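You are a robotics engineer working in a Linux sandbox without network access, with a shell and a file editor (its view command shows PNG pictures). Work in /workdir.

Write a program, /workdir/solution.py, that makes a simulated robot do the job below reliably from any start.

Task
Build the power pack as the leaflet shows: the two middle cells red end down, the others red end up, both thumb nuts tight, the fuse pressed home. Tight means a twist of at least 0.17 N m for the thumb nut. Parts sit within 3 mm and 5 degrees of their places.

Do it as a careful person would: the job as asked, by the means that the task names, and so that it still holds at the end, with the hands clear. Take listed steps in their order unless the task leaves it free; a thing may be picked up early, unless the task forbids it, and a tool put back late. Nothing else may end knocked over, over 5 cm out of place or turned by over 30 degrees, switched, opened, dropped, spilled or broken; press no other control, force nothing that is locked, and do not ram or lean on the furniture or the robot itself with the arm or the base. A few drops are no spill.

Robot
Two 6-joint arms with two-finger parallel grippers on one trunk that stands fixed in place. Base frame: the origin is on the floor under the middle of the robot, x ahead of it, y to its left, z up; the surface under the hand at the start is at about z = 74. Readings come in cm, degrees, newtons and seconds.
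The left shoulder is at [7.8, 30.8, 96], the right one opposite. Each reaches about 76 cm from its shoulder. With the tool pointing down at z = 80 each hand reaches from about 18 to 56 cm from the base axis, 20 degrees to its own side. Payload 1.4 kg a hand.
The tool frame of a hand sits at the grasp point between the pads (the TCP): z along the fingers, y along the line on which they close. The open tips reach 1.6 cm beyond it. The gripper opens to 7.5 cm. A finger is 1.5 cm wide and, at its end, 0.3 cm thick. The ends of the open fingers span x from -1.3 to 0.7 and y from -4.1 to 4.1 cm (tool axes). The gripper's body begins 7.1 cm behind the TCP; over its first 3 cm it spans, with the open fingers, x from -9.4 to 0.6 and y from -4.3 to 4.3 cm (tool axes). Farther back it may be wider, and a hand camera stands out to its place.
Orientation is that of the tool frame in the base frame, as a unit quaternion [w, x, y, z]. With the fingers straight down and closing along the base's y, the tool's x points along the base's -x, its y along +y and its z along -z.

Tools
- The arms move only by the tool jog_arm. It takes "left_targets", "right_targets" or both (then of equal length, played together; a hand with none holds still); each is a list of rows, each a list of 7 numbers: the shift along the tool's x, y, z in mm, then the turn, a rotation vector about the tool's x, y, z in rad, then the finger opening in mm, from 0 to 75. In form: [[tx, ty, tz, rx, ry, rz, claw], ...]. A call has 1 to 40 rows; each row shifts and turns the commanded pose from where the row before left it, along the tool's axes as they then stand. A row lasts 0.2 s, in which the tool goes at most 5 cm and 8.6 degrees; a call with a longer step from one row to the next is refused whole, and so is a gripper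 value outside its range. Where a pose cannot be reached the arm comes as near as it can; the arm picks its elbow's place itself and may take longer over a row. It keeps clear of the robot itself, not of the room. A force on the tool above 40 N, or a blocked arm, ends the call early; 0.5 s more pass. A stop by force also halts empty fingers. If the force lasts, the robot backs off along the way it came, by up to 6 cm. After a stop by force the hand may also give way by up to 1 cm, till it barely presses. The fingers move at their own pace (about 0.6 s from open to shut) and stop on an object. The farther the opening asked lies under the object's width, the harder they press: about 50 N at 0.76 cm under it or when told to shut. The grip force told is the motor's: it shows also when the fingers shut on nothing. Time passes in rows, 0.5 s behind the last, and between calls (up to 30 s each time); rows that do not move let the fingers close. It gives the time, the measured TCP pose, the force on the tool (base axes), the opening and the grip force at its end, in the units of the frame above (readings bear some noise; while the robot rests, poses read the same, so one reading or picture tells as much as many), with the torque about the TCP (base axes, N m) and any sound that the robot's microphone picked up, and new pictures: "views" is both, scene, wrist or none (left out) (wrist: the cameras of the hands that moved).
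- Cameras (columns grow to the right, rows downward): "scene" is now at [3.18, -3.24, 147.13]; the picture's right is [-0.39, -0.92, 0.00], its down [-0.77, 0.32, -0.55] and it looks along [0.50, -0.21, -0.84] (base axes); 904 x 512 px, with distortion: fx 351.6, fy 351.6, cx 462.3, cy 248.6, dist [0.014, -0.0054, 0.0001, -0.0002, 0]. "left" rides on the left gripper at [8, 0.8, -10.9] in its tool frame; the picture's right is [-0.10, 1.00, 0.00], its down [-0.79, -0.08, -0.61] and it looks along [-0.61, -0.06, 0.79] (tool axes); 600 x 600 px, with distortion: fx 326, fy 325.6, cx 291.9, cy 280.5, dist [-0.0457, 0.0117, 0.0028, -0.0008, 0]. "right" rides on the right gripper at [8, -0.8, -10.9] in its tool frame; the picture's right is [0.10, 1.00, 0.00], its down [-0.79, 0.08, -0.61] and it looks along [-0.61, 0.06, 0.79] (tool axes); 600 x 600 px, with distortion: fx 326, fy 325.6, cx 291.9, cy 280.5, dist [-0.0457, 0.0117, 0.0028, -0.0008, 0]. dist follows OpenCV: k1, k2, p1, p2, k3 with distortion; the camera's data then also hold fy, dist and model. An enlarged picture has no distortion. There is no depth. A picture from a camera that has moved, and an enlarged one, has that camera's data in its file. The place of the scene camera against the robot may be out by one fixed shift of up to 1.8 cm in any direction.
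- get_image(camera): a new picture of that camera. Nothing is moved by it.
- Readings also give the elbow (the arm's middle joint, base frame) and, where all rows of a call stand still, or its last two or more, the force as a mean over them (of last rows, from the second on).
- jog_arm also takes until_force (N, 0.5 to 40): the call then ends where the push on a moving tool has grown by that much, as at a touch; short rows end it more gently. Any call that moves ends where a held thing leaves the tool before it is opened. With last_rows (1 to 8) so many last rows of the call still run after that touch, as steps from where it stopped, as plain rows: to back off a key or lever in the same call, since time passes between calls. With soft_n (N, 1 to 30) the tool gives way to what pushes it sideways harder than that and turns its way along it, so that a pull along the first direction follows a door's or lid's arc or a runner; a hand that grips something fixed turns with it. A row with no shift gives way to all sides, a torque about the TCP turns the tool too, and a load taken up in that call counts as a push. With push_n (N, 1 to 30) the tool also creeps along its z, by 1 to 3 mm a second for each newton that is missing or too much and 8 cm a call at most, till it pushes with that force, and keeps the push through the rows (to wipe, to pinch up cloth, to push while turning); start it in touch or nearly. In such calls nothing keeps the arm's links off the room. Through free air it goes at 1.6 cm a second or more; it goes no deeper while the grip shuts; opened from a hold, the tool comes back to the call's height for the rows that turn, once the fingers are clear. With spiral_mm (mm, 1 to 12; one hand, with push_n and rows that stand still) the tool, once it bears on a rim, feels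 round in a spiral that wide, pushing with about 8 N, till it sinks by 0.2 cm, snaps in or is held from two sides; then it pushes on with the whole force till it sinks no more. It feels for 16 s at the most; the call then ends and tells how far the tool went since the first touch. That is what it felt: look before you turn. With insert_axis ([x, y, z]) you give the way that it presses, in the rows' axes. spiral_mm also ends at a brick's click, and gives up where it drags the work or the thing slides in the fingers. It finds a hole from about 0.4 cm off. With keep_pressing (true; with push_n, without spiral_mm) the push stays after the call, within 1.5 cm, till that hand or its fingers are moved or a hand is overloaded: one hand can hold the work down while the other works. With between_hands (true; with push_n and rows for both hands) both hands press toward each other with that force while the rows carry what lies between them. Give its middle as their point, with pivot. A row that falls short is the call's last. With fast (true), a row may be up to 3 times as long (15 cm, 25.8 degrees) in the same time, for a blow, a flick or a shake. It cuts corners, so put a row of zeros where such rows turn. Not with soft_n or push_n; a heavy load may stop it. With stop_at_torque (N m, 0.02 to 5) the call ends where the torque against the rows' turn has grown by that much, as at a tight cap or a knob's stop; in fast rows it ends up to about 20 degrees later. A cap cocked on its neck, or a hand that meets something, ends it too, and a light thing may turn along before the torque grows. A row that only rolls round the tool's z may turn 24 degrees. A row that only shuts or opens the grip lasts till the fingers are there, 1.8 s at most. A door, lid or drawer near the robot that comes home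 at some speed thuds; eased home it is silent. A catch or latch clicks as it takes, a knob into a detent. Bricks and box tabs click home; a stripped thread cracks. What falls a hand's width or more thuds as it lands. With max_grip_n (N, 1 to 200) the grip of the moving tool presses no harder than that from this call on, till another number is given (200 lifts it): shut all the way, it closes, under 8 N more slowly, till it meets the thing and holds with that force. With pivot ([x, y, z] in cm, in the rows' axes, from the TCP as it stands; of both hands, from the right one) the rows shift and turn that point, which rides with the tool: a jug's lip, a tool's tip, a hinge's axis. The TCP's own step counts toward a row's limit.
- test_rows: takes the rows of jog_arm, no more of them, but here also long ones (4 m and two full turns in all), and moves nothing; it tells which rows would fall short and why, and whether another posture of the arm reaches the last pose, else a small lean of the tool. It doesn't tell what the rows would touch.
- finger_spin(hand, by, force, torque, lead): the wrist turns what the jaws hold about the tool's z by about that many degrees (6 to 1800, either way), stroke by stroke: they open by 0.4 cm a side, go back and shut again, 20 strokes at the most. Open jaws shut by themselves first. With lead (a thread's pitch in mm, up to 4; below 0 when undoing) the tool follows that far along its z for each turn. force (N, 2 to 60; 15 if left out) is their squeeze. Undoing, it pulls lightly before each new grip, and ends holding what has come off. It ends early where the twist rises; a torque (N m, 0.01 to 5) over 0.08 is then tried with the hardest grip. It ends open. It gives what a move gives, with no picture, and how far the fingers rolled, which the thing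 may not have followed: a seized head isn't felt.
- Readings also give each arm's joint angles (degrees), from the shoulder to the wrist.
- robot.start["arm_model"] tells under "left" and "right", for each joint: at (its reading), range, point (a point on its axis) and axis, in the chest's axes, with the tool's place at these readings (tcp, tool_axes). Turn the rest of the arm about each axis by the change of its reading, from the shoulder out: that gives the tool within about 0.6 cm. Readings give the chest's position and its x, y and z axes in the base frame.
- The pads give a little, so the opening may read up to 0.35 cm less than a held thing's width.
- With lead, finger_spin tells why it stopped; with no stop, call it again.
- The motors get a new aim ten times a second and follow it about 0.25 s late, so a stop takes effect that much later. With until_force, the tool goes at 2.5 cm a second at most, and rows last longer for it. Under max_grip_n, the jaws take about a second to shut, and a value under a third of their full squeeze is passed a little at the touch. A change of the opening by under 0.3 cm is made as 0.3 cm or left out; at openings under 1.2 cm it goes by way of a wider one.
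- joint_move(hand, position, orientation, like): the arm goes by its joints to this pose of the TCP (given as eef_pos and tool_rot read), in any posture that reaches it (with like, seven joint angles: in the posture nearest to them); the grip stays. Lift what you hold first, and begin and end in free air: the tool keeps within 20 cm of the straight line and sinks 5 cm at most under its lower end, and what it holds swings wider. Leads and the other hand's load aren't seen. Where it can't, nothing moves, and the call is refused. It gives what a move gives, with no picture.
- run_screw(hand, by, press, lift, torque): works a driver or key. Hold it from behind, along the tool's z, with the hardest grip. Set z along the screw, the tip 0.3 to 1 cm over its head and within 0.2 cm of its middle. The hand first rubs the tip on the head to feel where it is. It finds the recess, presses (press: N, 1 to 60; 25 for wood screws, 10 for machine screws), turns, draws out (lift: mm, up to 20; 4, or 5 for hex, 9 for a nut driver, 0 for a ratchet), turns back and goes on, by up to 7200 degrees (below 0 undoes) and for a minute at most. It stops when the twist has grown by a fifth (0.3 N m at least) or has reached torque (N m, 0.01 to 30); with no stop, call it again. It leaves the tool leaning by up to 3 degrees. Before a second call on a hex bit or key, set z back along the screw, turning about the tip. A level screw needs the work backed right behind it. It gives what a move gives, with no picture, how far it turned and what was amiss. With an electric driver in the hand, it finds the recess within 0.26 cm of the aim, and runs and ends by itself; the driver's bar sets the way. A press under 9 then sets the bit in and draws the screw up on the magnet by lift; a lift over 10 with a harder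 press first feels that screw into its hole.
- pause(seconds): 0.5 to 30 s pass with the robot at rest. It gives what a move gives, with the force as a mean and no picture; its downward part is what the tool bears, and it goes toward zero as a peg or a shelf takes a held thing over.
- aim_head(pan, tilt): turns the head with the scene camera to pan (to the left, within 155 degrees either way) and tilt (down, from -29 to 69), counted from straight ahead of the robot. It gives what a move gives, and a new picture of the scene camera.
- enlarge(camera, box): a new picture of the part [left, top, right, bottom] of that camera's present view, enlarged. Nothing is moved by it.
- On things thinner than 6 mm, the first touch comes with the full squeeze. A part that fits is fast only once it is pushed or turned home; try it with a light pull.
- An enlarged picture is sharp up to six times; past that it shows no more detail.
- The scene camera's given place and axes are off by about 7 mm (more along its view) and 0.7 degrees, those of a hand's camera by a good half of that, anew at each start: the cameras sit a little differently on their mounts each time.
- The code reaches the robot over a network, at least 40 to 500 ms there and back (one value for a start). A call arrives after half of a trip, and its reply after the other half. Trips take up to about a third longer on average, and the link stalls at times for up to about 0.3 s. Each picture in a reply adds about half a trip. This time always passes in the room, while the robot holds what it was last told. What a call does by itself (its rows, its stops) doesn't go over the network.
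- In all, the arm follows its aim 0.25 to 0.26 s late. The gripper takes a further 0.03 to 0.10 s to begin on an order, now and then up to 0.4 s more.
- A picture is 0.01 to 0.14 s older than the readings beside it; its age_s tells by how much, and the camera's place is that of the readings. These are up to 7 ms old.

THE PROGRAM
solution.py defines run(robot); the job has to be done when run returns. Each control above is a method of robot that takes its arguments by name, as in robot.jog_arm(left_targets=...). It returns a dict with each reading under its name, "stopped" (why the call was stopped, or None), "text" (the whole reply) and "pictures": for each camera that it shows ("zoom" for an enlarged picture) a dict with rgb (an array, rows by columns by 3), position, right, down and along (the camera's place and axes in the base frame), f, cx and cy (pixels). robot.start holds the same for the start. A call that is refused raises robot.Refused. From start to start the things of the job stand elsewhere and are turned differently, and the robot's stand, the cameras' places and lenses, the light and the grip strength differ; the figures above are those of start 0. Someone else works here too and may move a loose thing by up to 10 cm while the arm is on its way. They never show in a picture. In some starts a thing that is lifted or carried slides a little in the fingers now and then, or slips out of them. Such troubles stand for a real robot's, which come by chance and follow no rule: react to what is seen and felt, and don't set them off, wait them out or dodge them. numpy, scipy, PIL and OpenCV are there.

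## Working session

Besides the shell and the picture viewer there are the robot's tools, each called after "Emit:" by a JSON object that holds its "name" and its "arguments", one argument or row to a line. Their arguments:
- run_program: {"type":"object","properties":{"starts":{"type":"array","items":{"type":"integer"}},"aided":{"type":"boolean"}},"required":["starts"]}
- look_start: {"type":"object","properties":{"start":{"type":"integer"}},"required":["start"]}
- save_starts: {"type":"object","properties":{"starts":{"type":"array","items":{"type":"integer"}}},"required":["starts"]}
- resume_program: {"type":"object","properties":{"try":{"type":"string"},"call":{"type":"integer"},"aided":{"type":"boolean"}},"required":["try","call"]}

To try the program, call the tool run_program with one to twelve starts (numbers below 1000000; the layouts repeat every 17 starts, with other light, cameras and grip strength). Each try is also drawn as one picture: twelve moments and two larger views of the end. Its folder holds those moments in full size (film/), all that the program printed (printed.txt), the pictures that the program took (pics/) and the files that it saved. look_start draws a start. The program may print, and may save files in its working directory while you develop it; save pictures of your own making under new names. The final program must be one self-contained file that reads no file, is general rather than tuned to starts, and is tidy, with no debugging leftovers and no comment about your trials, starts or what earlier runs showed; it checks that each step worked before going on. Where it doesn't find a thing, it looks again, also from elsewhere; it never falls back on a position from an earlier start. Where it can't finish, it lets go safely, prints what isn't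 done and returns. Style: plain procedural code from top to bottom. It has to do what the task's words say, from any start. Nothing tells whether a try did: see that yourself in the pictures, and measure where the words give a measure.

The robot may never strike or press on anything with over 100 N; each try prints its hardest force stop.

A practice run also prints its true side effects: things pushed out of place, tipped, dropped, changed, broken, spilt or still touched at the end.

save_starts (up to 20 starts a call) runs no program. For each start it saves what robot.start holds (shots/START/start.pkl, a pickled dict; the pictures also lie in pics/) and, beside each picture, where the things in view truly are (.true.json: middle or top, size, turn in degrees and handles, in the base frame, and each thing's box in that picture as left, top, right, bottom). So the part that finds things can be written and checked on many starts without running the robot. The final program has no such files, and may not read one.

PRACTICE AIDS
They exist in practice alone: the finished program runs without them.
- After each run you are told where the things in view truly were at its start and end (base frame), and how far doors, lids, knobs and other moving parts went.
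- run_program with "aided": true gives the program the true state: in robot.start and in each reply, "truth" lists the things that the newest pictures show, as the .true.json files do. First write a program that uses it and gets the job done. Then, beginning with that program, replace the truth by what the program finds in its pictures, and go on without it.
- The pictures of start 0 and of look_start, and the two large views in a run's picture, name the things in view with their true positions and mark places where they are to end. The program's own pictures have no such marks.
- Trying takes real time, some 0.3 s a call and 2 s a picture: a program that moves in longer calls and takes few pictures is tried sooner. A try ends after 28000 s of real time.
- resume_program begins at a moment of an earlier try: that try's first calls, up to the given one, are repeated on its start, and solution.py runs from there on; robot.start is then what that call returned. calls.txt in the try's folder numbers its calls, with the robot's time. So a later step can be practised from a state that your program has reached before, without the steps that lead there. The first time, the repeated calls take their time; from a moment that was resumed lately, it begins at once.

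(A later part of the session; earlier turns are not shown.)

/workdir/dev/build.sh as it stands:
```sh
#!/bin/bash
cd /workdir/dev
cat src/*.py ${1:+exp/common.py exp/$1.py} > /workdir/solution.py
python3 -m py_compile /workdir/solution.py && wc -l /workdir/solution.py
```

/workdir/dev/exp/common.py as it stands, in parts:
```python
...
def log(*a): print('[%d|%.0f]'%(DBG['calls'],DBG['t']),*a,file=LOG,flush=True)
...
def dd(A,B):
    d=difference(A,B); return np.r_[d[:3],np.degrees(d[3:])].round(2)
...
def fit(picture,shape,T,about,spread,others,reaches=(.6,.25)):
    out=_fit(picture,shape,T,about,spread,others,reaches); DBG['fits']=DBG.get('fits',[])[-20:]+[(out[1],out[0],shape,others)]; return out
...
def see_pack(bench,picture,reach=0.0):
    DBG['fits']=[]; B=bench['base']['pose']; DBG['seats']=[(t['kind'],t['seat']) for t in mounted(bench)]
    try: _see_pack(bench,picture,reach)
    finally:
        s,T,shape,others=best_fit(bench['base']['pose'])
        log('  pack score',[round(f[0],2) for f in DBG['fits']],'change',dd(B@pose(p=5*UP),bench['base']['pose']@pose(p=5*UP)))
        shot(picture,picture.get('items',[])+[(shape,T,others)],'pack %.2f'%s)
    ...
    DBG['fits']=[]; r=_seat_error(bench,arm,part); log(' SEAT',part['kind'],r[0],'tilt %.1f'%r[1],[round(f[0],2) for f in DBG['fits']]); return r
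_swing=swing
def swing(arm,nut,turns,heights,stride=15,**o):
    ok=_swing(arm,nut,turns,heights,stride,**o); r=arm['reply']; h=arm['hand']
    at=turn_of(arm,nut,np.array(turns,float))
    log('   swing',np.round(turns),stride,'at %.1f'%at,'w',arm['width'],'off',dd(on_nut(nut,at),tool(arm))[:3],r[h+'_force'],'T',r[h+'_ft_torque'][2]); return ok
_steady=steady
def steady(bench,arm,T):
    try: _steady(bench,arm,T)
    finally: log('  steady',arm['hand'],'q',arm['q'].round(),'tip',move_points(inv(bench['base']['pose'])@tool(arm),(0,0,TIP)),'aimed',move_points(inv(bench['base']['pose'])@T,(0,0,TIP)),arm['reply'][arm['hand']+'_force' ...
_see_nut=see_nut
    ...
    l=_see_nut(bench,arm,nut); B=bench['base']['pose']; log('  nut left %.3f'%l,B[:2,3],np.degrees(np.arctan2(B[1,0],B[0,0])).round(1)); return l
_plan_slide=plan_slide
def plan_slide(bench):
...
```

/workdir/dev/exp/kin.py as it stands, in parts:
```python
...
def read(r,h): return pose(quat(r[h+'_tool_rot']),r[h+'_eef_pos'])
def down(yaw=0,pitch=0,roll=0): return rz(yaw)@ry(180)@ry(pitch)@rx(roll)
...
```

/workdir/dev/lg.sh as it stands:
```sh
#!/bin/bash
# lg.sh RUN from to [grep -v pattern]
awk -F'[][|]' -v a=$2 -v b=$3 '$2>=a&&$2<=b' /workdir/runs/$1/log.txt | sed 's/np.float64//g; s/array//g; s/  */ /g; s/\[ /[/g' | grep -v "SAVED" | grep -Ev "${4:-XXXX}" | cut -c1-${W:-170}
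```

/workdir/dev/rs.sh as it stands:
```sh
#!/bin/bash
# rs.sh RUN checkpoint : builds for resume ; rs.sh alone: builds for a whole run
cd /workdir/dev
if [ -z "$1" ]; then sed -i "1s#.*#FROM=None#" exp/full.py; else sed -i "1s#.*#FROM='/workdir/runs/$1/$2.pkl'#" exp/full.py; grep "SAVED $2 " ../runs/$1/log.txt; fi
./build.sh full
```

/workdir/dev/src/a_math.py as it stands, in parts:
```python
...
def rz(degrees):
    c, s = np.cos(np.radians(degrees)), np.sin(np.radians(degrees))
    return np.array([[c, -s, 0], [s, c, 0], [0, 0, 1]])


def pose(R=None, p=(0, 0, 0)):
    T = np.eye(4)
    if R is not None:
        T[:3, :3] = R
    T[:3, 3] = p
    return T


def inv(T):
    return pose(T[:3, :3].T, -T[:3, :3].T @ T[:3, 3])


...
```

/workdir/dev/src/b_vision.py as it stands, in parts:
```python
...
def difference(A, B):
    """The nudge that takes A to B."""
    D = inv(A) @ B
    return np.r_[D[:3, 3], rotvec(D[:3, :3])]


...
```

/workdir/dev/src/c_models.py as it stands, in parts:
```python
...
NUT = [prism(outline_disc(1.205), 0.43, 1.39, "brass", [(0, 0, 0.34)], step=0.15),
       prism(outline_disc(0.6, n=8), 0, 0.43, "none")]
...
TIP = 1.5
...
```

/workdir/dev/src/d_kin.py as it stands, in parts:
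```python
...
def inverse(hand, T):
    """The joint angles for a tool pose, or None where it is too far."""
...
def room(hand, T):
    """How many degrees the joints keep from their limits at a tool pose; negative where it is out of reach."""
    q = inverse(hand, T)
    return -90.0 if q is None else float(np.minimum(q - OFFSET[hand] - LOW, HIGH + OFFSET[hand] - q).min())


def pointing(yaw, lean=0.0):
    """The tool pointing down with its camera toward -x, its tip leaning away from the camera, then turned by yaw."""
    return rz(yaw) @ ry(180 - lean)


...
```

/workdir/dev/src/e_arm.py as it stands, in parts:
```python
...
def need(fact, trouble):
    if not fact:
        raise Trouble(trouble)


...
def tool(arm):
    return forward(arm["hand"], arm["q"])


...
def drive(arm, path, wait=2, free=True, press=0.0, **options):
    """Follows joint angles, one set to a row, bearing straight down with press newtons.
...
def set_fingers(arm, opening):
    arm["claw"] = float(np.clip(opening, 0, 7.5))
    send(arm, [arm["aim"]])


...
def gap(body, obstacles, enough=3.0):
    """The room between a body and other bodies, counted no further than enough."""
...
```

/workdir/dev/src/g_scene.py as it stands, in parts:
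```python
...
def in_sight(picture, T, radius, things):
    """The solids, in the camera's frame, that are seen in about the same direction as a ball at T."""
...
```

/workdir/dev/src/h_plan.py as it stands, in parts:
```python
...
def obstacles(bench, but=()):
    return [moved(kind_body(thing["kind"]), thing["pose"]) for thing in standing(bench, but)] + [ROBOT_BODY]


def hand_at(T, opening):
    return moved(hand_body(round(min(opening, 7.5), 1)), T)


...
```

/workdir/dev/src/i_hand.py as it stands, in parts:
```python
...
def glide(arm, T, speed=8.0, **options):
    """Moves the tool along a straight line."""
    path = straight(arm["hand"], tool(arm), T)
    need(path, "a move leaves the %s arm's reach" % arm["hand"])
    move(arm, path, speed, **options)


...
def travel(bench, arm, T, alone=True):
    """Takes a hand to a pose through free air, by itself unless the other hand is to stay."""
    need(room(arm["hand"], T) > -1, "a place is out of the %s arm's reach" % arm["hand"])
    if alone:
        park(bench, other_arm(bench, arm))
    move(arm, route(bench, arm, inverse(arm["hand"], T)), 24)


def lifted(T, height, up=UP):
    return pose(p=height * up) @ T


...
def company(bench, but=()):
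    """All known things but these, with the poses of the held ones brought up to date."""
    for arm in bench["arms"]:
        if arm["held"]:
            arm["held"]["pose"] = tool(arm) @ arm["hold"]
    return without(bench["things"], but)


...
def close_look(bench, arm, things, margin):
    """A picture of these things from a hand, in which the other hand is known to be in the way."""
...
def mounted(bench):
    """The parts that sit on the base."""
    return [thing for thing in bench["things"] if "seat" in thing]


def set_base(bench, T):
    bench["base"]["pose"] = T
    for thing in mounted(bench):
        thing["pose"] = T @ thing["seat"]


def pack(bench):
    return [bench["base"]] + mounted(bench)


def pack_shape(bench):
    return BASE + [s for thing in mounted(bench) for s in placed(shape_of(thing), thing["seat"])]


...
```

```bash
cd /workdir/dev; export W=120; ./lg.sh 034_start1 357 384 "locate|found|at see|> " ; echo; ./lg.sh 034_start1 460 473 "locate|found"; echo; ./lg.sh 034_start2 327 371 "locate|found|at see|> "; echo; ./lg.sh 034_start6 417 467 "locate|found|at see|> "
```

```text
[358|870] swing [208. 398.] {'press': 6} w 2.3 off [-0.87 -0.31 -0.04 0.59 -2.71 -1.52] [1.6, -2.2, 8.1] 0.18
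[360|877] swing [396. 208.] {} w 3.89 off [-0.08 -0.11 0.05 -0.07 -0.18 -0.09] [0.8, 0.5, 0.0] -0.01
[361|877] pack score [0.02, 0.1, 0.03, 0.02, 0.03] change [0. 0. 0. 0. 0. 0.]
[361|877] TROUBLE the base is not where it was
[372|903] pack score [0.75] change [-0.03 0.13 -0.09 0.11 0.91 0.12]
[372|903] nut left -0.001 [37.71 -21.48] -75.3
[373|906] swing [144. 144.] {} w 3.89 off [-0.2 0.09 0.03 -0.07 -0.16 -0.12] [-1.0, -0.8, 0.4] -0.03
[375|909] swing [144. 164.] {'press': 6.0} w 2.24 off [-0.07 -0.17 0.06 -0.22 0.15 -1.6 ] [-0.7, 0.4, 4.9] 0.18
[376|912] swing [164. 168.] {'press': 13.2} w 2.24 off [-0.07 -0.15 0.14 -0.37 0.13 -2. ] [1.0, 0.0, 12.4] 0.23
[377|914] swing [168. 172.] {'press': 14} w 2.24 off [0.01 -0.11 0.15 -0.35 0.16 -2.18] [0.7, 0.0, 11.5] 0.28
[378|916] swing [172. 176.] {'press': 14} w 2.24 off [-0.05 -0.16 0.14 -0.34 0.19 -2.56] [2.2, 0.7, 12.6] 0.3
[382|921] pack score [0.11, 0.11, 0.12, 0.77, 0.04] change [-0.03 -1.8 0.06 0.19 -0.14 -20.6 ]
[382|921] nut left 0.008 [35.99 -21.92] -95.9
[382|921] == seat_part thumb nut 2

[460|1157] pack score [0.64, 0.65, 0.6, 0.33] change [0.02 0.02 -0.02 -0.08 0.03 -0.16]
[460|1157] nut left 0.025 [36.72 -23.13] -107.2
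[462|1163] swing [296. 316.] {'press': 6.0} w 2.21 off [-0.06 -0.04 0.02 -0.03 -0.29 -0.23] [-0.2, 0.6, 5.3] 0.06
[463|1165] swing [316. 325.] {'press': 8.4} w 2.21 off [-0.04 -0.02 0.04 -0.15 -0.2 -0.39] [0.4, 0.2, 7.9] 0.04
[464|1168] swing [325. 345.] {'press': 8.4} w 2.2 off [-0.05 -0.02 0.04 -0.23 0.28 -0.13] [-1.0, 1.6, 7.8] 0.02
[465|1170] swing [345. 365.] {'press': 8.4} w 2.2 off [-0.04 0.01 0.03 -0.02 0.28 -0.33] [0.2, 0.8, 6.5] 0.03
[466|1173] swing [365. 385.] {'press': 8.4} w 2.2 off [-0.02 0.01 0.03 0.11 0.44 -0.58] [-0.5, -0.1, 7.2] 0.05
[467|1175] swing [385. 405.] {'press': 8.4} w 2.18 off [-0.01 -0. 0.02 0.28 0.67 -1.88] [1.2, 0.4, 8.4] 0.24
[468|1177] swing [405. 409.] {'press': 14} w 2.18 off [0. -0.01 0.05 0.33 0.32 -2.54] [0.0, 2.0, 12.7] 0.26
[469|1179] swing [409. 413.] {'press': 14} w 2.18 off [-0. -0.03 0.05 0.35 0.19 -2.76] [-0.2, 1.2, 11.9] 0.32
[473|1185] pack score [0.67, 0.68, 0.33] change [0.13 0.19 0. 0.33 -0.65 -2.29]
[473|1185] nut left 0.158 [36.87 -23.37] -109.5
[473|1185] == seat_part fuse
[473|1185] > pick_up fuse right

[328|885] swing [340. 564.] {'press': 6} w 2.13 off [1.05 -0.31 0.19 0.22 1.75 -2.77] [0.0, 3.0, 5.1] 0.18
[330|892] swing [561. 340.] {} w 3.94 off [0.1 -0.05 0.01 0.02 0.14 0.16] [-0.1, 1.1, -0.5] 0.03
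[331|892] pack score [0.06, 0.18, 0.18, 0.05, 0.07] change [0. 0. 0. 0. 0. 0.]
[331|892] TROUBLE the base is not where it was
[342|924] pack score [0.74] change [0.13 0. -0.01 0.25 -0.82 -0.02]
[342|924] nut left 0.063 [38.69 4.56] 93.8
[343|927] swing [268. 268.] {} w 3.94 off [-0.18 0.08 0.14 -0.35 -0.26 -0.02] [-3.3, -3.2, -1.0] 0.01
[345|931] swing [268. 288.] {'press': 6.0} w 2.13 off [-0.35 -0.1 0.22 -0.55 -0.29 -1.82] [2.2, 2.1, 4.4] 0.2
[346|934] swing [288. 292.] {'press': 14.0} w 2.13 off [-0.37 0.04 0.37 -0.65 -0.27 -1.86] [0.7, 0.6, 13.4] 0.28
[347|936] swing [292. 296.] {'press': 14} w 2.13 off [-0.4 0.04 0.36 -0.96 -0.15 -2.06] [3.5, 4.0, 14.8] 0.23
[348|938] swing [296. 300.] {'press': 14} w 2.13 off [-0.26 0.18 0.34 -1.15 0.18 -2.26] [0.4, -1.0, 12.8] 0.35
[352|944] pack score [0.14, 0.17, 0.15, 0.08, 0.07] change [0. 0. 0. 0. 0. 0.]
[352|944] TROUBLE the base is not where it was
[363|975] pack score [0.72] change [0.15 0.2 -0.05 0.62 -0.59 0.14]
[363|975] nut left 0.042 [40.46 4.27] 73.5
[364|978] swing [249. 248.] {} w 3.94 off [-0.14 0.13 0.15 -0.37 -0.14 -0.04] [-2.7, -2.8, -1.3] 0.0
[366|983] swing [248. 268.] {'press': 6.0} w 2.27 off [-0.3 -0.04 0.23 -0.47 -0.33 -1.82] [-1.6, -0.6, 3.5] 0.31
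[367|985] swing [268. 272.] {'press': 14} w 2.27 off [-0.39 -0.04 0.38 -0.86 -0.46 -2.56] [2.4, 0.8, 11.8] 0.34
[371|991] pack score [0.12, 0.14, 0.73, 0.11, 0.05] change [-0.06 -1.73 0.2 -0.41 -0.33 -18.39]
[371|991] nut left 0.036 [42.14 3.73] 55.1
[371|991] == seat_part thumb nut 2

[418|1014] swing [156. 348.] {'press': 6} w 2.12 off [-0.52 -0.2 0.02 -0.03 -1.11 -1.58] [-2.0, -0.6, 5.0] 0.21
[420|1020] swing [346. 156.] {} w 3.92 off [-0.03 -0.07 0.03 0.25 -0.17 -0.06] [0.9, -0.5, -0.3] -0.06
[421|1020] pack score [0.07, 0.13, 0.09, 0.03] change [0. 0. 0. 0. 0. 0.]
[421|1020] TROUBLE the base is not where it was
[432|1044] pack score [0.83] change [0.14 -0.1 0.05 -0.11 -0.38 -0.61]
[432|1044] nut left 0.098 [32.52 -3.2 ] -140.7
[433|1047] swing [107. 108.] {} w 3.92 off [-0.06 0.26 0.11 -0.34 -0.12 0.13] [-1.0, 0.0, -1.4] 0.0
[434|1049] swing [108. 108.] {} w 3.92 off [-0.01 0.07 0.04 0.11 0.02 -0.02] [2.2, -0.7, -0.4] -0.02
[436|1053] swing [108. 128.] {'press': 6.0} w 2.12 off [-0.07 -0. 0.13 -0.46 0.02 -1.32] [-1.5, 0.3, 4.1] 0.22
[437|1055] swing [128. 132.] {'press': 14} w 2.12 off [-0.08 -0.04 0.29 -0.53 -0.09 -1.67] [1.8, -2.2, 13.4] 0.24
[438|1057] swing [132. 136.] {'press': 14} w 2.12 off [-0.01 0.04 0.28 -0.64 -0.08 -1.21] [-2.4, 1.2, 10.6] 0.25
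[439|1059] swing [136. 140.] {'press': 14} w 2.12 off [-0.01 -0.06 0.26 -0.67 0.07 -1.54] [-0.3, -0.8, 11.5] 0.18
[440|1061] swing [140. 144.] {'press': 14} w 2.12 off [-0.01 0.04 0.29 -0.68 0.23 -0.94] [-1.4, 1.0, 11.9] 0.2
[441|1063] swing [144. 148.] {'press': 14} w 2.12 off [0.19 0.05 0.28 -0.56 0.3 -1.35] [1.2, -1.4, 13.6] 0.21
[442|1065] swing [148. 152.] {'press': 14} w 2.12 off [0.13 0.02 0.28 -0.69 0.54 -1.58] [-0.7, -0.4, 11.4] 0.26
[443|1067] swing [152. 156.] {'press': 14} w 2.12 off [0.15 0.09 0.25 -0.66 0.59 -0.77] [1.4, -2.8, 12.9] 0.16
[444|1069] swing [156. 160.] {'press': 14} w 2.12 off [0.2 0.1 0.28 -0.76 0.85 -0.81] [-0.2, 1.3, 14.3] 0.17
[446|1074] swing [159. 108.] {} w 3.92 off [-0.08 -0.04 -0.03 -0.04 0.06 -0.02] [-1.3, 1.7, -0.1] -0.01
[447|1074] pack score [0.12, 0.13, 0.07, 0.12] change [0. 0. 0. 0. 0. 0.]
[447|1074] TROUBLE the base is not where it was
[458|1101] pack score [0.7, 0.67, 0.72] change [0.19 -0.14 0.06 -0.55 1.82 0.39]
[458|1101] nut left -0.046 [31.34 0.29] -177.7
[459|1104] swing [341. 340.] {} w 3.89 off [0.22 -0.09 -0.13 0.23 -0.03 0.19] [0.5, 1.0, 0.6] -0.02
[460|1106] swing [340. 340.] {} w 3.89 off [0.06 -0.05 0.04 0.03 0.13 -0.04] [-1.7, -2.7, -0.7] -0.02
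[462|1110] swing [340. 360.] {'press': 6.0} w 2.16 off [0.04 0.1 0.12 -0.99 0.03 -1.45] [0.2, 0.6, 5.5] 0.29
[463|1112] swing [360. 364.] {'press': 14} w 2.16 off [0.07 0.22 0.24 -1.15 0.09 -1.75] [-0.5, -0.3, 13.6] 0.24
[467|1117] pack score [0.18, 0.77, 0.77, 0.16, 0.06] change [0.02 -1.2 0.09 0.09 0.3 -14.48]
[467|1117] nut left -0.049 [31.3 1.48] 167.8
[467|1117] == seat_part thumb nut 2
```

```bash
cd /workdir/dev; cp src/k_nut.py exp/k_nut_helper.py.bak; cat > src/k_nut.py <<'EOF'


# ----------------------------------------------------------------------------- screwing a nut down
# The pack stands loose on the table. While a nut is wrung tight, the hand bears down on it, or the pack would turn along.

PITCH, NUT_HOME, SNUG, TIGHT = 0.1, 8.65, 0.125, 0.28


def on_nut(nut, turn, height=0.0):
    """The tool's pose on a nut that sits on its rod, turned clockwise by turn."""
    return nut["pose"] @ pose(pointing(-turn), (0, 0, 0.62 + TIP + height))


def stroke_ends(bench, hand, nut):
    """The first and the last turn of the longest stroke that a hand can make round a nut."""
    around, poses = obstacles(bench, pack(bench)), {turn: on_nut(nut, turn) for turn in range(0, 360, 4)}
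    rolls = sorted((inverse(hand, T)[5], turn) for turn, T in poses.items()
                   if min(room(hand, lifted(T, z)) for z in (0, 2.5)) > 6 and gap(hand_at(T, 4), around) > 1)
    rolls = np.reshape(rolls, (-1, 2))
    turns = max(np.split(rolls[:, 1], np.flatnonzero(np.diff(rolls[:, 0]) > 9) + 1), key=len)
    return turns[:1].sum() + np.array([0, 4 * max(len(turns) - 1, 0)])


def swing(arm, nut, turns, heights=(0,), press=0.0):
    """Rolls the hand round a nut from one turn to another, through a series of heights.

    While it presses on the nut it goes slowly, so as not to drag the pack about."""
    n = int(abs(turns[1] - turns[0]) / (7.2 if press else 15)) + 3
    pace = np.minimum(1, np.minimum(np.arange(n) + 1, np.arange(n)[::-1] + 0.7) / 2.5)
    path = [inverse(arm["hand"], on_nut(nut, np.interp(s, (0, 1), turns), np.interp(s, np.linspace(0, 1, len(heights)), heights)))
            for s in np.cumsum(pace) / pace.sum()]
    need(all(q is not None for q in path), "the nut is out of the %s arm's reach" % arm["hand"])
    stopped = drive(arm, path, fast=not press, free=not press, press=press)
    need(not stopped, "the hand on the nut was stopped: %s" % stopped)


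def turn_of(arm, nut, ends):
    """How far round a nut the hand stands, counted like the ends of its stroke."""
    R = (inv(on_nut(nut, ends.mean())) @ tool(arm))[:3, :3]
    return ends.mean() + np.degrees(np.arctan2(R[1, 0], R[0, 0]))


def see_nut(bench, arm, nut, swung=0):
    """Measures the pose of the pack, which may have swung round the nut by so many degrees, and the nut's height on its rod."""
    picture, shape = close_look(bench, arm, [bench["base"], nut], 0.7), pack_shape(bench)
    fits = []
    for turn in range(0, int(swung), 7):
        T = nut["pose"] @ pose(rz(-turn)) @ inv(nut["pose"]) @ bench["base"]["pose"]
        fits.append(fit(picture, shape, T, nut["pose"], (0.4, 0.4, 0.15, 0.5, 0.5, 4), [], (0.6, 0.25)))
        if fits[-1][1] > 0.62:
            break
    if fits:
        set_base(bench, max(fits, key=lambda f: f[1])[0])
    see_pack(bench, picture, 1.5)
    others = in_sight(picture, nut["pose"], 2, company(bench, [nut]))
    starts = [lifted(nut["pose"], NUT_HOME + height - nut["seat"][2, 3]) for height in (0.05, 0.3, 0.55)]
    T, score = max((fit(picture, NUT, A, A, (0.05, 0.05, 0.2, 0.5, 0.5, 0.5), others, (0.2,)) for A in starts), key=lambda f: f[1])
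    need(score > 0.4, "the nut is not seen on its rod")
    nut.update(seat=lifted(nut["seat"], T[2, 3] - nut["pose"][2, 3]), pose=lifted(nut["pose"], T[2, 3] - nut["pose"][2, 3]))


def is_tight(twists):
    """Whether the twists that were felt since a nut got snug show it to be tight."""
    return len(twists) > 2 and np.mean(twists[-2:]) > TIGHT or len(twists) > 10 and np.mean(twists[-6:]) > 0.22


def screw_on(arm, nut, ends):
    """Turns the gripped nut to the end of the stroke, or till it is tight: the nearer to its seat, the shorter the steps."""
    turn, twists, press = ends[0], nut["twists"], 6
    while turn < ends[1] and not is_tight(twists) and len(twists) < 16 and arm["width"] > 1.9:
        left = nut["seat"][2, 3] - NUT_HOME - PITCH * (turn - ends[0]) / 360
        while twists and press < min(22 + len(twists), 29):
            press = min(press + 9, 22 + len(twists))
            swing(arm, nut, (turn, turn), press=press)
        last, turn = turn, min(turn + (4 if twists else max(30, 360 * (left - 0.22) / PITCH)), ends[1])
        swing(arm, nut, (last, turn), press=press)
        twists.append(arm["reply"][arm["hand"] + "_ft_torque"][2])
        if np.mean(twists[-3:]) < SNUG:
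            twists.clear()
            press = 6


def tighten(bench, step):
    """Screws a step's nut down till it is tight, and looks whether it is down."""
    nut = max((thing for thing in mounted(bench) if thing["kind"] == "nut"), key=lambda t: t["seat"][0, 3] * step["seat"][0, 3])
    nut["twists"] = nut.get("twists", [])[-3:]
    arm = max(bench["arms"], key=lambda a: np.ptp(stroke_ends(bench, a["hand"], nut)) - np.linalg.norm(tool(a) - nut["pose"]))
    ends, arm["claw"] = stroke_ends(bench, arm["hand"], nut), 3.9
    need(np.ptp(ends) > 40, "no hand has room to turn the nut")
    travel(bench, arm, on_nut(nut, ends[0], 2.5))
    see_nut(bench, arm, nut)
    for _ in range(int(3600 / np.ptp(ends)) + 4):
        if is_tight(nut["twists"]) or len(nut["twists"]) > 15:
            break
        ends = stroke_ends(bench, arm["hand"], nut)
        for _ in range(2):
            miss = difference(tool(arm), on_nut(nut, ends[0]))
            if np.linalg.norm(miss[:3]) > 0.27 or abs(miss[5]) > 0.1:
                swing(arm, nut, (turn_of(arm, nut, ends), ends[0]), (max(miss[2], 0.6), 0.5, 0))
        set_fingers(arm, 0)
        need(arm["width"] > 1.9, "the fingers did not shut on the nut")
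        try:
            screw_on(arm, nut, ends)
        finally:
            drive(arm, [arm["q"]], 1, free=False)
            arm["claw"] = 3.9
        turn = turn_of(arm, nut, ends)
        swing(arm, nut, (turn, ends[0]), (0.2, 0.5, 0.5, 0.5, 0.5, 0))
        see_nut(bench, arm, nut, turn - ends[0] + 8)
    glide(arm, lifted(tool(arm), 2.5), 7)
    need(is_tight(nut["twists"]), "the nut does not get tight")
    need(nut["seat"][2, 3] < NUT_HOME + 0.25, "the nut has jammed before it is down")
EOF
python3 - <<'EOF'
import re
s=open('exp/common.py').read()
a=s.index('_swing=swing'); b=s.index('_plan_slide=plan_slide')
s=s[:a]+'''_swing=swing
def swing(arm,nut,turns,heights=(0,),press=0.0):
    _swing(arm,nut,turns,heights,press); r=arm['reply']; h=arm['hand']
    at=turn_of(arm,nut,np.array(turns,float))
    log('   swing',np.round(turns),'P',press,'at %.1f'%at,'w',arm['width'],'off',dd(on_nut(nut,at),tool(arm))[:3],r[h+'_force'],'T',r[h+'_ft_torque'][2])
_see_nut=see_nut
def see_nut(bench,arm,nut,swung=0):
    _see_nut(bench,arm,nut,swung); B=bench['base']['pose']; log('  nut left %.3f'%(nut['seat'][2,3]-NUT_HOME),B[:2,3],np.degrees(np.arctan2(B[1,0],B[0,0])).round(1),nut.get('twists'))
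'''+s[b:]
open('exp/common.py','w').write(s)
EOF
sed -n 1,140p src/b_vision.py
```

```text
# ----------------------------------------------------------------------------- shapes

def outline_box(hx, hy, r=0.0, at=(0, 0)):
    """Corners of a rectangle with rounded corners, counter-clockwise."""
    points = []
    for k, (sx, sy) in enumerate(((1, 1), (-1, 1), (-1, -1), (1, -1))):
        for a in np.linspace(0, np.pi / 2, 5 if r else 1) + k * np.pi / 2:
            points.append((at[0] + sx * (hx - r) + r * np.cos(a), at[1] + sy * (hy - r) + r * np.sin(a)))
    return np.array(points)


def outline_disc(r, at=(0, 0), n=28, phase=0.0):
    a = phase + np.arange(n) * 2 * np.pi / n
    return np.c_[np.cos(a), np.sin(a)] * r * (1.004 if n > 12 else 1) + at


def prism(outline, z0, z1, colour, holes=(), bevel=0.0, step=0.2):
    """An upright convex solid with round through holes: its planes and sample points on its edges."""
    side = np.roll(outline, -1, 0) - outline
    length = np.linalg.norm(side, axis=1)
    along = np.c_[side / length[:, None], np.zeros(len(side))]
    normal = np.c_[along[:, 1], -along[:, 0], along[:, 2]]
    planes = np.r_[np.c_[normal, (normal[:, :2] * outline).sum(1)], [(0, 0, 1, z1), (0, 0, -1, -z0)]]
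    edges = []
    for k in range(len(outline)):
        n = max(1, round(length[k] / step))
        for t in (np.arange(n) + 0.5) / n:
            for z, cap in ((z0, -UP), (z1, UP)):
                point = np.r_[outline[k] + t * side[k], z] - bevel * (normal[k] + cap)
                edges.append(np.r_[point, along[k], normal[k], cap, bevel])
        n = round((z1 - z0) / step)
        for t in (np.arange(n) + 0.5) / max(n, 1):
            edges.append(np.r_[outline[k], z0 + t * (z1 - z0), UP, normal[k], normal[k - 1], 0])
    for x, y, r in holes:
        for a in np.arange(0, 2 * np.pi, 2 * np.pi / max(12, round(2 * np.pi * r / step))):
            out = np.array([np.cos(a), np.sin(a), 0])
            edges.append(np.r_[np.r_[x, y, z1] + r * out, np.cross(UP, out), UP, -UP - 1e-3 * out, 0])
    middle = np.r_[outline.mean(0), (z0 + z1) / 2]
    corners = np.r_[np.c_[outline, np.full(len(outline), z0)], np.c_[outline, np.full(len(outline), z1)]]
    return dict(planes=planes, edges=np.array(edges), colour=colour, holes=holes, z=(z0, z1), frame=np.eye(4),
                corners=corners, middle=middle, radius=np.linalg.norm(corners - middle, axis=1).max())


def hull(corners, colour="none", step=0.6):
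    """A convex solid by its corners. Without a colour it only hides things and takes up room."""
    corners = np.array(corners, float)
    mesh = ConvexHull(corners)
    edges = []
    for face, others in enumerate(mesh.neighbors):
        for k, other in enumerate(others):
            n1, n2 = mesh.equations[[face, other], :3]
            a, b = corners[sorted(np.delete(mesh.simplices[face], k))]
            n = round(np.linalg.norm(b - a) / step) if face < other and n1 @ n2 < 0.9999 else 0
            edges += [np.r_[a + (b - a) * (i + 0.5) / n, unit(b - a), n1, n2, 0] for i in range(n)]
    planes = np.unique(mesh.equations.round(6), axis=0) * (1, 1, 1, -1)
    middle = corners.mean(0)
    return dict(planes=planes, edges=np.reshape(edges, (-1, 13)), colour=colour, holes=(), frame=np.eye(4),
                corners=corners, middle=middle, radius=np.linalg.norm(corners - middle, axis=1).max())


def placed(shape, T):
    return [dict(s, frame=T @ s["frame"]) for s in shape]


def cast(shape, rays):
    """For unit rays from the origin: the distance to the first solid that each meets, and its index."""
    near, which = np.full(len(rays), np.inf), np.full(len(rays), -1)
    for k, s in enumerate(shape):
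        back = inv(s["frame"])
        eye, d = back[:3, 3], rays @ back[:3, :3].T
        to = s["middle"] - eye
        ids = np.flatnonzero(to @ to - (d @ to) ** 2 < s["radius"] ** 2)
        if not len(ids):
            continue
        d = d[ids]
        slope = d @ s["planes"][:, :3].T
        t = (s["planes"][:, 3] - s["planes"][:, :3] @ eye) / np.where(abs(slope) < 1e-9, 1e-9, slope)
        t_in, t_out = np.where(slope < 0, t, -np.inf).max(1), np.where(slope >= 0, t, np.inf).min(1)
        hit = (t_in < t_out) & (t_in > 0)
        for x, y, r in s["holes"]:
            a, b = (eye[:2] + d[:, :2] * u[:, None] - (x, y) for u in (t_in, t_out))
            inside = np.hypot(*a.T) < r
            hit &= ~(inside & (np.hypot(*b.T) < r))
            t_in = np.where(inside, t_out - 1e-3, t_in)
        hit &= t_in < near[ids]
        near[ids[hit]], which[ids[hit]] = t_in[hit], k
    return near, which


def contour(shape, T, others=()):
    """The visible outline of a shape at pose T in the camera's frame, among other solids in that frame.

    Gives points and outward directions in the shape's frame, and the colour on either side."""
    own = placed(shape, T)
    points, outward, owner = [], [], []
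    for k, s in enumerate(own):
        e, R = s["edges"], s["frame"][:3, :3]
        if not len(e) or s["colour"] == "none":
            continue
        p = move_points(s["frame"], e[:, :3])
        n1, n2 = e[:, 6:9] @ R.T, e[:, 9:12] @ R.T
        keep = (n1 * p).sum(1) * (n2 * p).sum(1) < 0
        out = unit(np.cross(e[keep, 3:6] @ R.T, p[keep]))
        out *= np.sign((out * (n1 + n2)[keep]).sum(1))[:, None]
        points.append(p[keep] + out * e[keep, 12:13])
        outward.append(out)
        owner.append(np.full(keep.sum(), k))
    p, out, owner = np.concatenate(points), np.concatenate(outward), np.concatenate(owner)
    scene = own + list(others)
    colours = np.array([COLOURS.index(s["colour"]) for s in scene] + [0])
    depth = np.linalg.norm(p, axis=1)
    _, inner = cast(scene, unit(p - 0.05 * out))
    beyond, outer = cast(scene, unit(p + 0.1 * out))
    keep = (inner == owner) & (beyond > depth - 0.3) & (p[:, 2] > 1)
    rim = outer == owner
    keep &= np.where(rim, colours[owner] != COLOURS.index("black"), colours[outer] != colours[owner])
    return move_points(inv(T), p[keep]), out[keep] @ T[:3, :3], colours[owner][keep], colours[outer][keep]


# ----------------------------------------------------------------------------- pictures

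COLOURS = ["none", "black", "white", "grey", "red", "orange", "brass", "green", "blue", "wood"]
HUES = {"red": (2, 15, 0.26), "orange": (33, 15, 0.2), "brass": (62, 24, 0.12), "green": (148, 35, 0.11),
        "blue": (-122, 35, 0.12), "wood": (46, 22, 0.08)}


def tint(rgb):
    """Red less green and green less blue, whatever the brightness."""
    return -np.diff(rgb, axis=-1) / (rgb.sum(-1, keepdims=True) + 20)


def likeness(rgb):
    """How much each pixel looks like each of COLOURS, from 0 to 1. Greys are told apart by contrast alone."""
    total, (u, v) = rgb.sum(-1) + 20, np.moveaxis(tint(rgb), -1, 0)
    strength, hue = np.hypot(u, v), np.degrees(np.arctan2(v, u))
    plain = np.clip((0.2 - strength) / 0.1, 0, 1)
    maps = [np.ones_like(total), np.clip((330 - total) / 120, 0, 1) * np.maximum(plain, total < 90), plain, plain]
    for name in COLOURS[4:]:
```

```bash
cd /workdir/dev; sed -n 140,280p src/b_vision.py; cat src/g_scene.py
```

```text
    for name in COLOURS[4:]:
        middle, width, full = HUES[name]
        off = abs((hue - middle + 180) % 360 - 180)
        maps.append(np.clip(2 - off / width * 1.3, 0, 1) * np.clip(1.5 * strength / full - 0.5, 0, 1))
    brass = COLOURS.index("brass")
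    maps[brass] = np.maximum(maps[brass], np.clip((rgb[..., :2].min(-1) - 215) / 25, 0, 1))
    return np.stack(maps, -1).astype(np.float32)


def project(picture, p):
    return p[..., :2] / np.maximum(p[..., 2:], 0.1) * picture["f"] + (picture["cx"], picture["cy"])


def sample(image, uv):
    """Bilinear samples of an image at an array of pixel places of shape (rows, columns, 2)."""
    return cv2.remap(image, uv.astype(np.float32), None, cv2.INTER_LINEAR, borderMode=cv2.BORDER_REPLICATE)


def step_match(inside, outside, colour, behind):
    """How well pairs of colours across an edge agree with the expected ones, from 0 to 1."""
    a, b = likeness(inside), likeness(outside)
    pick = lambda maps, c: np.take_along_axis(maps, np.broadcast_to(c[..., None], maps.shape[:-1] + (1,)), -1)[..., 0]
    brighter = np.log((inside.sum(-1) + 20) / (outside.sum(-1) + 20))
    change = np.linalg.norm(inside - outside, axis=-1) / (inside.sum(-1) + outside.sum(-1) + 40)
    hue_step = np.maximum(1.3 * (1 - pick(b, colour)), np.linalg.norm(tint(inside) - tint(outside), axis=-1) / 0.07 - 0.6)
    contrast = np.select([colour == 1, colour == 2, (colour == 3) | (colour == behind)],
                         [-brighter / 0.45, brighter / 0.18, change / 0.06], hue_step)
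    contrast = np.where((colour <= 3) & (behind > 3), np.maximum(contrast, pick(b, behind) - pick(a, behind)), contrast)
    return pick(a, colour) * np.clip(contrast, 0, 1) * np.where(behind > 3, 0.4 + 0.6 * pick(b, behind), 1)


def edge_candidates(picture, uv, normal, colour, behind, reach):
    """Along each normal: the offsets in pixels of the three steps that fit best, and their merits."""
    gap = picture["gap"]
    s = np.arange(-reach - gap - 1, reach + gap + 2)
    profile = sample(picture["image"], uv[:, None] + s[None, :, None] * normal[:, None])
    slope = np.linalg.norm(profile[:, 2:] - profile[:, :-2], axis=-1)[:, gap - 1:len(s) - gap - 1]
    before, here, after = slope[:, :-2], slope[:, 1:-1], slope[:, 2:]
    inside, outside = profile[:, 1:-2 * gap - 1], profile[:, 2 * gap + 1:-1]
    merit = step_match(inside, outside, colour[:, None], behind[:, None])
    merit *= (here >= before) & (here > after)
    merit *= np.clip(here / (0.25 * np.linalg.norm(inside - outside, axis=-1) + 4), 0, 1) ** 2
    offset = s[gap + 1:-gap - 1] + 0.5 * (after - before) / np.maximum(2 * here - before - after, 1e-3)
    best = np.argsort(-merit, 1)[:, :3]
    return np.take_along_axis(offset, best, 1), np.take_along_axis(merit, best, 1)


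def in_picture(picture, uv, margin=3):
    h, w = picture["image"].shape[:2]
    return (uv[..., 0] > margin) & (uv[..., 1] > margin) & (uv[..., 0] < w - margin) & (uv[..., 1] < h - margin)


def nudge(T, d):
    return T @ pose(rot(d[3:]), d[:3])


def difference(A, B):
    """The nudge that takes A to B."""
    D = inv(A) @ B
    return np.r_[D[:3, 3], rotvec(D[:3, :3])]


def refine(picture, shape, T, prior, spread, others=(), reach=0.5):
    """Fits a shape's pose in the camera's frame to the edges in a picture.

    The pose is expected at prior, give or take spread (cm and degrees, in the shape's own axes).
    Gives the pose, the share of the outline that was found, and the number of outline points."""
    stiffness = np.diag(1 / np.r_[spread[:3], np.radians(spread[3:])] ** 2)
    scale = picture["f"] / np.linalg.norm(T[:3, 3])
    fine = max(0.8, 0.025 * scale)
    for span in (max(reach * scale, 4), max(0.4 * reach * scale, 4), 3 * fine + 1):
        points, out, colour, behind = contour(shape, T, others)
        p = move_points(T, points)
        uv = project(picture, p)
        keep = in_picture(picture, uv)
        if keep.sum() < 12:
            return T, 0.0, int(keep.sum())
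        points, uv = points[keep], uv[keep]
        normal = unit(project(picture, p[keep] + 0.01 * out[keep] @ T[:3, :3].T) - uv)
        offset, merit = edge_candidates(picture, uv, normal, colour[keep], behind[keep], int(np.ceil(span)))
        for sigma in np.geomspace(max(span / 2, fine), max(span / 6, fine), 6):
            p = move_points(T, points)
            miss = offset - ((project(picture, p) - uv) * normal).sum(1)[:, None]
            weight = merit * np.exp(-0.5 * (miss / sigma) ** 2)
            found = weight.max(1)
            weight /= weight.sum(1, keepdims=True) + 0.15
            g = picture["f"] / p[:, 2:] * np.c_[normal, -(normal * p[:, :2]).sum(1) / p[:, 2]] @ T[:3, :3]
            J = np.c_[g, np.cross(points, g)]
            trust = 0.5 / sigma ** 2
            H = trust * J.T @ (J * weight.sum(1)[:, None]) + stiffness
            T = nudge(T, np.linalg.solve(H, trust * J.T @ (weight * miss).sum(1) + stiffness @ difference(T, prior)))
    return T, float(np.minimum(found / 0.5, 1).mean()), len(points)


def search(picture, shape, starts, shifts, others=(), slack=0.2, keep=3):
    """Slides a shape's outline over a picture. starts are poses and shifts are vectors, in the camera's frame.

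    Gives the best few poses that differ from each other, each with its score."""
    blur = 0.35 * slack * picture["f"] / np.linalg.norm(starts[0][:3, 3])
    image = cv2.GaussianBlur(picture["image"], (0, 0), max(blur, 0.5))
    results = []
    for T in starts:
        points, out, colour, behind = contour(shape, T, [s for s in others if s["colour"] != "none"])
        if len(points) < 12:
            continue
        ids = np.linspace(0, len(points) - 1, min(len(points), 110)).astype(int)
        p, out = move_points(T, points[ids]), out[ids] @ T[:3, :3].T
        inner, outer = (project(picture, shifts[:, None] + p + side * slack * out) for side in (-1, 1))
        match = step_match(sample(image, inner), sample(image, outer), colour[ids][None], behind[ids][None])
        seen = in_picture(picture, inner)
        if "covered" in picture:
            seen &= sample(picture["covered"], inner) < 0.5
        score = (match * seen).sum(1) / np.maximum(seen.sum(1), 0.6 * len(ids))
        results += [(float(score[k]), pose(p=shifts[k]) @ T) for k in np.argsort(-score)[:keep * 4]]
    best = []
    for score, T in sorted(results, key=lambda r: -r[0]):
        apart = [difference(T, B) for _, B in best]
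        if len(best) < keep and all(np.linalg.norm(d[:3]) > 4 * slack or np.linalg.norm(d[3:]) > 0.3 for d in apart):
            best.append((score, T))
    return best


def camera_frame(picture):
    return rigid(pose(np.array([picture["right"], picture["down"], picture["along"]]).T, picture["position"]))


def prepare(picture):
    """Readies a picture without distortion for fitting."""
    rgb = picture["rgb"].astype(np.float32)
    small = rgb[::6, ::6].reshape(-1, 3)
    grey = small[(np.ptp(small, axis=1) < 0.25 * small.max(1)) & (small.min(1) > 60) & (small.max(1) < 235)]
    cast_of = np.median(grey / grey.mean(1, keepdims=True), 0) if len(grey) > 200 else np.ones(3)
    return dict(image=cv2.GaussianBlur(rgb / cast_of.astype(np.float32), (0, 0), 0.8), gap=3,
                frame=camera_frame(picture), f=picture["f"], cx=picture["cx"], cy=picture["cy"])


# ----------------------------------------------------------------------------- the view from the head

BENCH = np.array([(x, y, TABLE) for x in (16, 45, 74) for y in (-58, 36)] + [(72, 0, TABLE + 30)])


def overview(robot):
    """One sharp picture of the bench, pieced together from enlargements of the head's view."""
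    wide = robot.aim_head(pan=-8, tilt=52)["pictures"]["scene"]
    height, width = wide["rgb"].shape[:2]
    uv = project(wide, move_points(inv(camera_frame(wide)), BENCH))
    low, high = np.maximum(uv.min(0), 0), np.minimum(uv.max(0), (width, height))
    zoom, tile = 3, (high - low) / 2
    f, centre = zoom * wide["f"], zoom * (np.array([wide["cx"], wide["cy"]]) - low)
    size = tuple((zoom * (high - low)).astype(int).tolist())
    total, weight = np.zeros(size[::-1] + (3,), np.float32), np.full(size[::-1] + (1,), 1e-6, np.float32)
    for corner in itertools.product((0, 1), repeat=2):
        box = np.r_[low + tile * corner - 6, low + tile * corner + tile + 6].clip(0, (width, height) * 2)
        piece = robot.enlarge(camera="scene", box=box.astype(int).tolist())["pictures"]["zoom"]
        k = f / piece["f"]
        M = np.array([(k, 0, centre[0] - k * piece["cx"]), (0, k, centre[1] - k * piece["cy"])])
        layers = cv2.warpAffine(np.dstack([piece["rgb"], np.ones(piece["rgb"].shape[:2])]).astype(np.float32), M, size)
        total, weight = total + layers[..., :3], weight + layers[..., 3:]
    return dict(wide, rgb=total / weight, f=f, cx=centre[0], cy=centre[1])


# ----------------------------------------------------------------------------- finding things
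# A thing is a dict with its kind and its pose. For each kind: its shape, the turn about z after which it is the
# same again, and the ways it may lie on the table, each with the solid whose colour gives it away.

def lying(solid, R=None, height=0.0):
    return dict(solid=solid, pose=pose(R, (0, 0, height)))


KINDS = {
    "base": dict(shape=BASE, period=360, ways=[lying(BASE[2])]),
    "leaflet": dict(shape=LEAFLET, period=360, ways=[]),
    "rest": dict(shape=REST, period=360, ways=[lying(REST[0])]),
    "holder": dict(shape=HOLDER, period=180, ways=[lying(HOLDER[1])]),
    "frame": dict(shape=FRAME, period=180, ways=[lying(FRAME[1])]),
    "board": dict(shape=BOARD, period=360, ways=[lying(BOARD[0], rx(roll), 0.5) for roll in (0, -30, 30)]),
    "wide cap": dict(shape=WIDE, period=180, ways=[lying(WIDE[0])]),
    "narrow cap": dict(shape=NARROW, period=180, ways=[lying(NARROW[0])]),
    "fuse": dict(shape=FUSE, period=180, ways=[lying(FUSE[0], rx(90), 0.45)]),
    "cell": dict(shape=CELL, period=0, ways=[lying(CELL[1], height=0.2), lying(CELL[0], ry(90), 0.92)]),
    "nut": dict(shape=NUT, period=0, ways=[lying(NUT[0])]),
}
COUNTS = {"board": 1, "rest": 1, "wide cap": 1, "narrow cap": 1, "cell": 6, "holder": 1, "frame": 1, "fuse": 1, "nut": 2}
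SUPPORT = {"cell": "holder", "holder": "cell", "board": "rest", "rest": "board"}
MAP_CORNER, MAP_SIZE, MAP_SCALE = np.array([14.0, -64.0]), (272, 432), 4


def shape_of(thing):
    return KINDS[thing["kind"]]["shape"]


def middle_of(thing):
    corners = corners_of(shape_of(thing), thing["pose"])
    return (corners.min(0) + corners.max(0)) / 2


def plan_view(picture, height):
    """The picture as a map of the level plane at this height over the table."""
    x, y = np.meshgrid(*(np.arange(n) / MAP_SCALE + c for n, c in zip(MAP_SIZE, MAP_CORNER)))
    uv = project(picture, move_points(inv(picture["frame"]), np.dstack([x, y, np.full(x.shape, TABLE + height)])))
    return sample(picture["image"], uv) * in_picture(picture, uv)[..., None]


def footprint(corners, mask=None):
    """Marks on a map the ground below these corners."""
    mask = np.zeros(MAP_SIZE[::-1], np.uint8) if mask is None else mask
    outline = cv2.convexHull(((corners[:, :2] - MAP_CORNER) * MAP_SCALE).round().astype(np.int32))
    return cv2.fillConvexPoly(mask, outline, 1)


def lightness(view):
    light = view.mean(2)
    return light / (np.median(light[light > 0]) if light.any() else 1.0)


def bare_ground(picture):
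    """A map of where the picture shows an even grey, as of the bare table."""
    view = plan_view(picture, 0)
    light = cv2.GaussianBlur(lightness(view), (0, 0), 0.8)
    slope = np.hypot(*np.gradient(np.log(light + 0.1)))
    return ((likeness(view)[..., COLOURS.index("grey")] > 0.9) & (light > 0.6) & (slope < 0.035)).astype(np.uint8)


def largest_patch(mask):
    _, labels, stats, _ = cv2.connectedComponentsWithStats(cv2.morphologyEx(mask, cv2.MORPH_OPEN, np.ones((7, 7))))
    return (labels == 1 + stats[1:, cv2.CC_STAT_AREA].argmax()).astype(np.uint8)


def table_top(picture):
    """A map of the ground behind the table's front edge."""
    patch = largest_patch(bare_ground(picture))
    return np.maximum.accumulate(np.broadcast_to(patch.max(0), patch.shape), axis=1)


def image_on_table(picture, thing):
    """The places on the table that lie behind a thing's corners, as the camera sees them."""
    eye = picture["frame"][:3, 3]
    rays = corners_of([s for s in shape_of(thing) if s["colour"] != "none"], thing["pose"]) - eye
    return eye + rays * (TABLE - eye[2]) / rays[:, 2:]


def colour_peaks(picture, way, ground, count):
    """The poses on this ground at which a patch of colour best fills the outline of a way's solid."""
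    solid = way["solid"]
    corners, colour = move_points(way["pose"], solid["corners"]), solid["colour"]
    centre = corners.mean(0)
    view = plan_view(picture, (centre[2] + corners[:, 2].max()) / 2)
    amount, light = likeness(view)[..., COLOURS.index(colour)] * ground, lightness(view)
    known = np.ones_like(light)
    if colour == "black":
        amount *= np.clip((0.6 - light) / 0.1, 0, 1) * (light > 0)
    if colour == "white":
        known = (amount * (light > 0.45)).astype(np.float32)
        amount = np.log(light + 0.01) / 0.3

    def mean_under(kernel):
        share = cv2.filter2D(known, -1, kernel / kernel.sum())
        return cv2.filter2D((amount * known).astype(np.float32), -1, kernel / kernel.sum()) / np.maximum(share, 0.01), share

    half, yaws, answers = int((solid["radius"] + 1.2) * MAP_SCALE), range(0, 180, 10), []
    for yaw in yaws:
        outline = (((corners - centre) @ rz(yaw).T)[:, :2] * MAP_SCALE + half).round().astype(np.int32)
        inside = cv2.fillConvexPoly(np.zeros((2 * half + 1,) * 2, np.float32), cv2.convexHull(outline), 1)
        around = cv2.dilate(inside, np.ones((9, 9)))
        for x, y, r in solid["holes"] if colour == "white" else ():
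            cv2.circle(inside, (rz(yaw)[:2, :2] @ (x, y) * MAP_SCALE + half).round().astype(int).tolist(), int(r * MAP_SCALE), 0, -1)
        (within, seen), (beyond, seen_around) = mean_under(inside), mean_under(around - inside)
        answers.append((within - beyond) * seen * seen_around)
    best, turn = np.max(answers, 0), np.argmax(answers, 0)
    rows, columns = np.nonzero((best == cv2.dilate(best, np.ones((7, 7)))) & (best > 0.12) & (ground > 0))
    return [(np.r_[MAP_CORNER + np.array([columns[k], rows[k]]) / MAP_SCALE, TABLE], yaws[turn[rows[k], columns[k]]],
             pose(p=-centre * (1, 1, 0)) @ way["pose"]) for k in np.argsort(-best[rows, columns])[:count]]


def in_sight(picture, T, radius, things):
    """The solids, in the camera's frame, that are seen in about the same direction as a ball at T."""
    view = inv(picture["frame"])
    centre = (view @ T)[:3, 3]
    solids = []
    for s in [s for thing in things for s in placed(shape_of(thing), view @ thing["pose"])]:
        middle = move_points(s["frame"], s["middle"])
        apart = np.linalg.norm(unit(middle) - unit(centre))
        if apart < s["radius"] / np.linalg.norm(middle) + radius / np.linalg.norm(centre):
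            solids.append(s)
    return solids + placed(ROBOT_PLATE, view) + picture.get("own", [])


def fit(picture, shape, T, about, spread, others, reaches=(0.6, 0.25)):
    """Refines a pose in the robot's frame, which may be off by spread along and about the axes of the frame about."""
    local, expected = inv(about) @ T, inv(picture["frame"]) @ about
    A = expected
    for reach in reaches:
        A, score, count = refine(picture, placed(shape, local), A, expected, spread, others, reach)
    return rigid(picture["frame"] @ A @ local), score * min(1.0, count / 25)


def track(picture, shape, T, turns, reach, things, spread, axes=np.eye(3), slack=0.25):
    """Finds a shape near pose T, shifted within the xy plane of the axes and turned about their z.

    Gives its pose and its score."""
    view, corners = inv(picture["frame"]), corners_of(shape, np.eye(4))
    middle = (corners.min(0) + corners.max(0)) / 2
    about = pose(axes, move_points(T, middle))
    others = in_sight(picture, about, np.linalg.norm(corners - middle, axis=1).max() + reach, things)
    starts = [view @ about @ pose(rz(turn)) @ inv(about) @ T for turn in turns]
    best = (T, 0.0)
    for _, A in search(picture, shape, starts, grid(reach, slack) @ (view[:3, :3] @ axes).T, others, slack, 4):
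        A = picture["frame"] @ A
        found = fit(picture, shape, A, pose(axes, move_points(A, middle)), spread, others, (2.5 * slack, 0.25))
        best = max(best, found, key=lambda f: f[1])
        if best[1] > 0.85:
            break
    return best


def leeway(kind):
    """How far the height and tilt of a part on the table may differ from what is expected."""
    return {"board": (1, 1, 0.6, 8, 8, 8), "cell": (1, 1, 0.2, 0.7, 0.7, 8)}.get(kind, (1, 1, 0.1, 0.7, 0.7, 8))


def spot(picture, kind, things, table, count=1, spread=None, least=0.58):
    """Looks on the table for up to count more things of a kind, apart from those known. Gives their poses."""
    taken = np.zeros(MAP_SIZE[::-1], np.uint8)
    for thing in things:
        if thing["kind"] != SUPPORT.get(kind) and thing["pose"][2, 3] < TABLE + 4:
            footprint(corners_of(shape_of(thing), thing["pose"]), taken)
    found = []
    for way in KINDS[kind]["ways"]:
        if sum(score > 0.8 for _, score in found) >= count:
            break
        turns = [turn + more for turn in (0, 90, 180, 270) for more in (-14, -7, 0, 7, 14)]
        if way["pose"][2, 2] ** 2 > 0.99:
            turns = [turn for turn in turns if turn < KINDS[kind]["period"] - 20] or [0]
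        for place, yaw, T in colour_peaks(picture, way, table * (1 - taken), count + 5):
            if sum(score > 0.8 for _, score in found) >= count:
                break
            reach, slack = (4.5, 0.4) if way["solid"]["radius"] > 5 else (1.2, 0.25)
            found.append(track(picture, KINDS[kind]["shape"], pose(rz(yaw), place) @ T, turns, reach, things,
                               spread or leeway(kind), slack=slack))
            found.sort(key=lambda f: -f[1])
            places = [middle_of(dict(kind=kind, pose=T)) for T, _ in found]
            found = [f for k, f in enumerate(found) if all(np.linalg.norm(places[k] - p) > 1.6 for p in places[:k])]
    return [T for T, score in found[:count] if score > least]


def level(T):
    """A pose that stands flat on the table below T."""
    return pose(rz(np.degrees(np.arctan2(T[1, 0], T[0, 0]))), (T[0, 3], T[1, 3], TABLE))


def chart_bench(bench, picture):
    """Finds the leaflet, the table top and all things on it, and notes where the table is bare."""
    things, table = bench["things"], table_top(picture)
    T, score = track(picture, LEAFLET, pose(p=things[0]["pose"][:3, 3] + (12, 0, 0)), range(-12, 13, 4), 22, things,
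                     (2, 2, 0.1, 0.5, 0.5, 4), slack=0.7)
    if score > 0.5:
        things.append(dict(kind="leaflet", pose=T))
        table *= 1 - cv2.dilate(footprint(image_on_table(picture, things[-1])), np.ones((3, 3)))
    bench["table"] = table
    find_missing(bench, picture, COUNTS)
    bare = bare_ground(picture)
    for thing in things:
        shade = np.r_[image_on_table(picture, thing), corners_of(shape_of(thing), thing["pose"])]
        bare |= cv2.dilate(footprint(shade), np.ones((17, 17))) * (thing["kind"] != "leaflet")
    bench["bare"] = largest_patch(cv2.medianBlur(bare, 7) * table)


def find_missing(bench, picture, kinds):
    """Looks in a picture for the things of these kinds that are not known yet."""
    for kind in kinds:
        missing = COUNTS[kind] - sum(thing["kind"] == kind for thing in bench["things"])
        if missing:
            found = spot(picture, kind, bench["things"], bench["table"], missing)
            bench["things"] += [dict(kind=kind, pose=T) for T in found]
```

```bash
cd /workdir/dev; python3 - <<'EOF'
s=open('src/k_nut.py').read()
s=s.replace('''    picture, shape = close_look(bench, arm, [bench["base"], nut], 0.7), pack_shape(bench)
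    fits = []
''','''    picture, shape = close_look(bench, arm, [bench["base"], nut], 0.7), pack_shape(bench)
    fits, others = [], in_sight(picture, nut["pose"], 15, company(bench, pack(bench)))
''').replace('(0.4, 0.4, 0.15, 0.5, 0.5, 4), [], (0.6, 0.25)))','(0.4, 0.4, 0.15, 0.5, 0.5, 4), others))')
open('src/k_nut.py','w').write(s)
EOF
./rs.sh 034_start6 s12; cat >> ../solution.py <<'EOF'
def is_tight(tw): return len(tw)>=13
EOF
```

```text
[368|841] SAVED s12 call 368
2223 /workdir/solution.py
```

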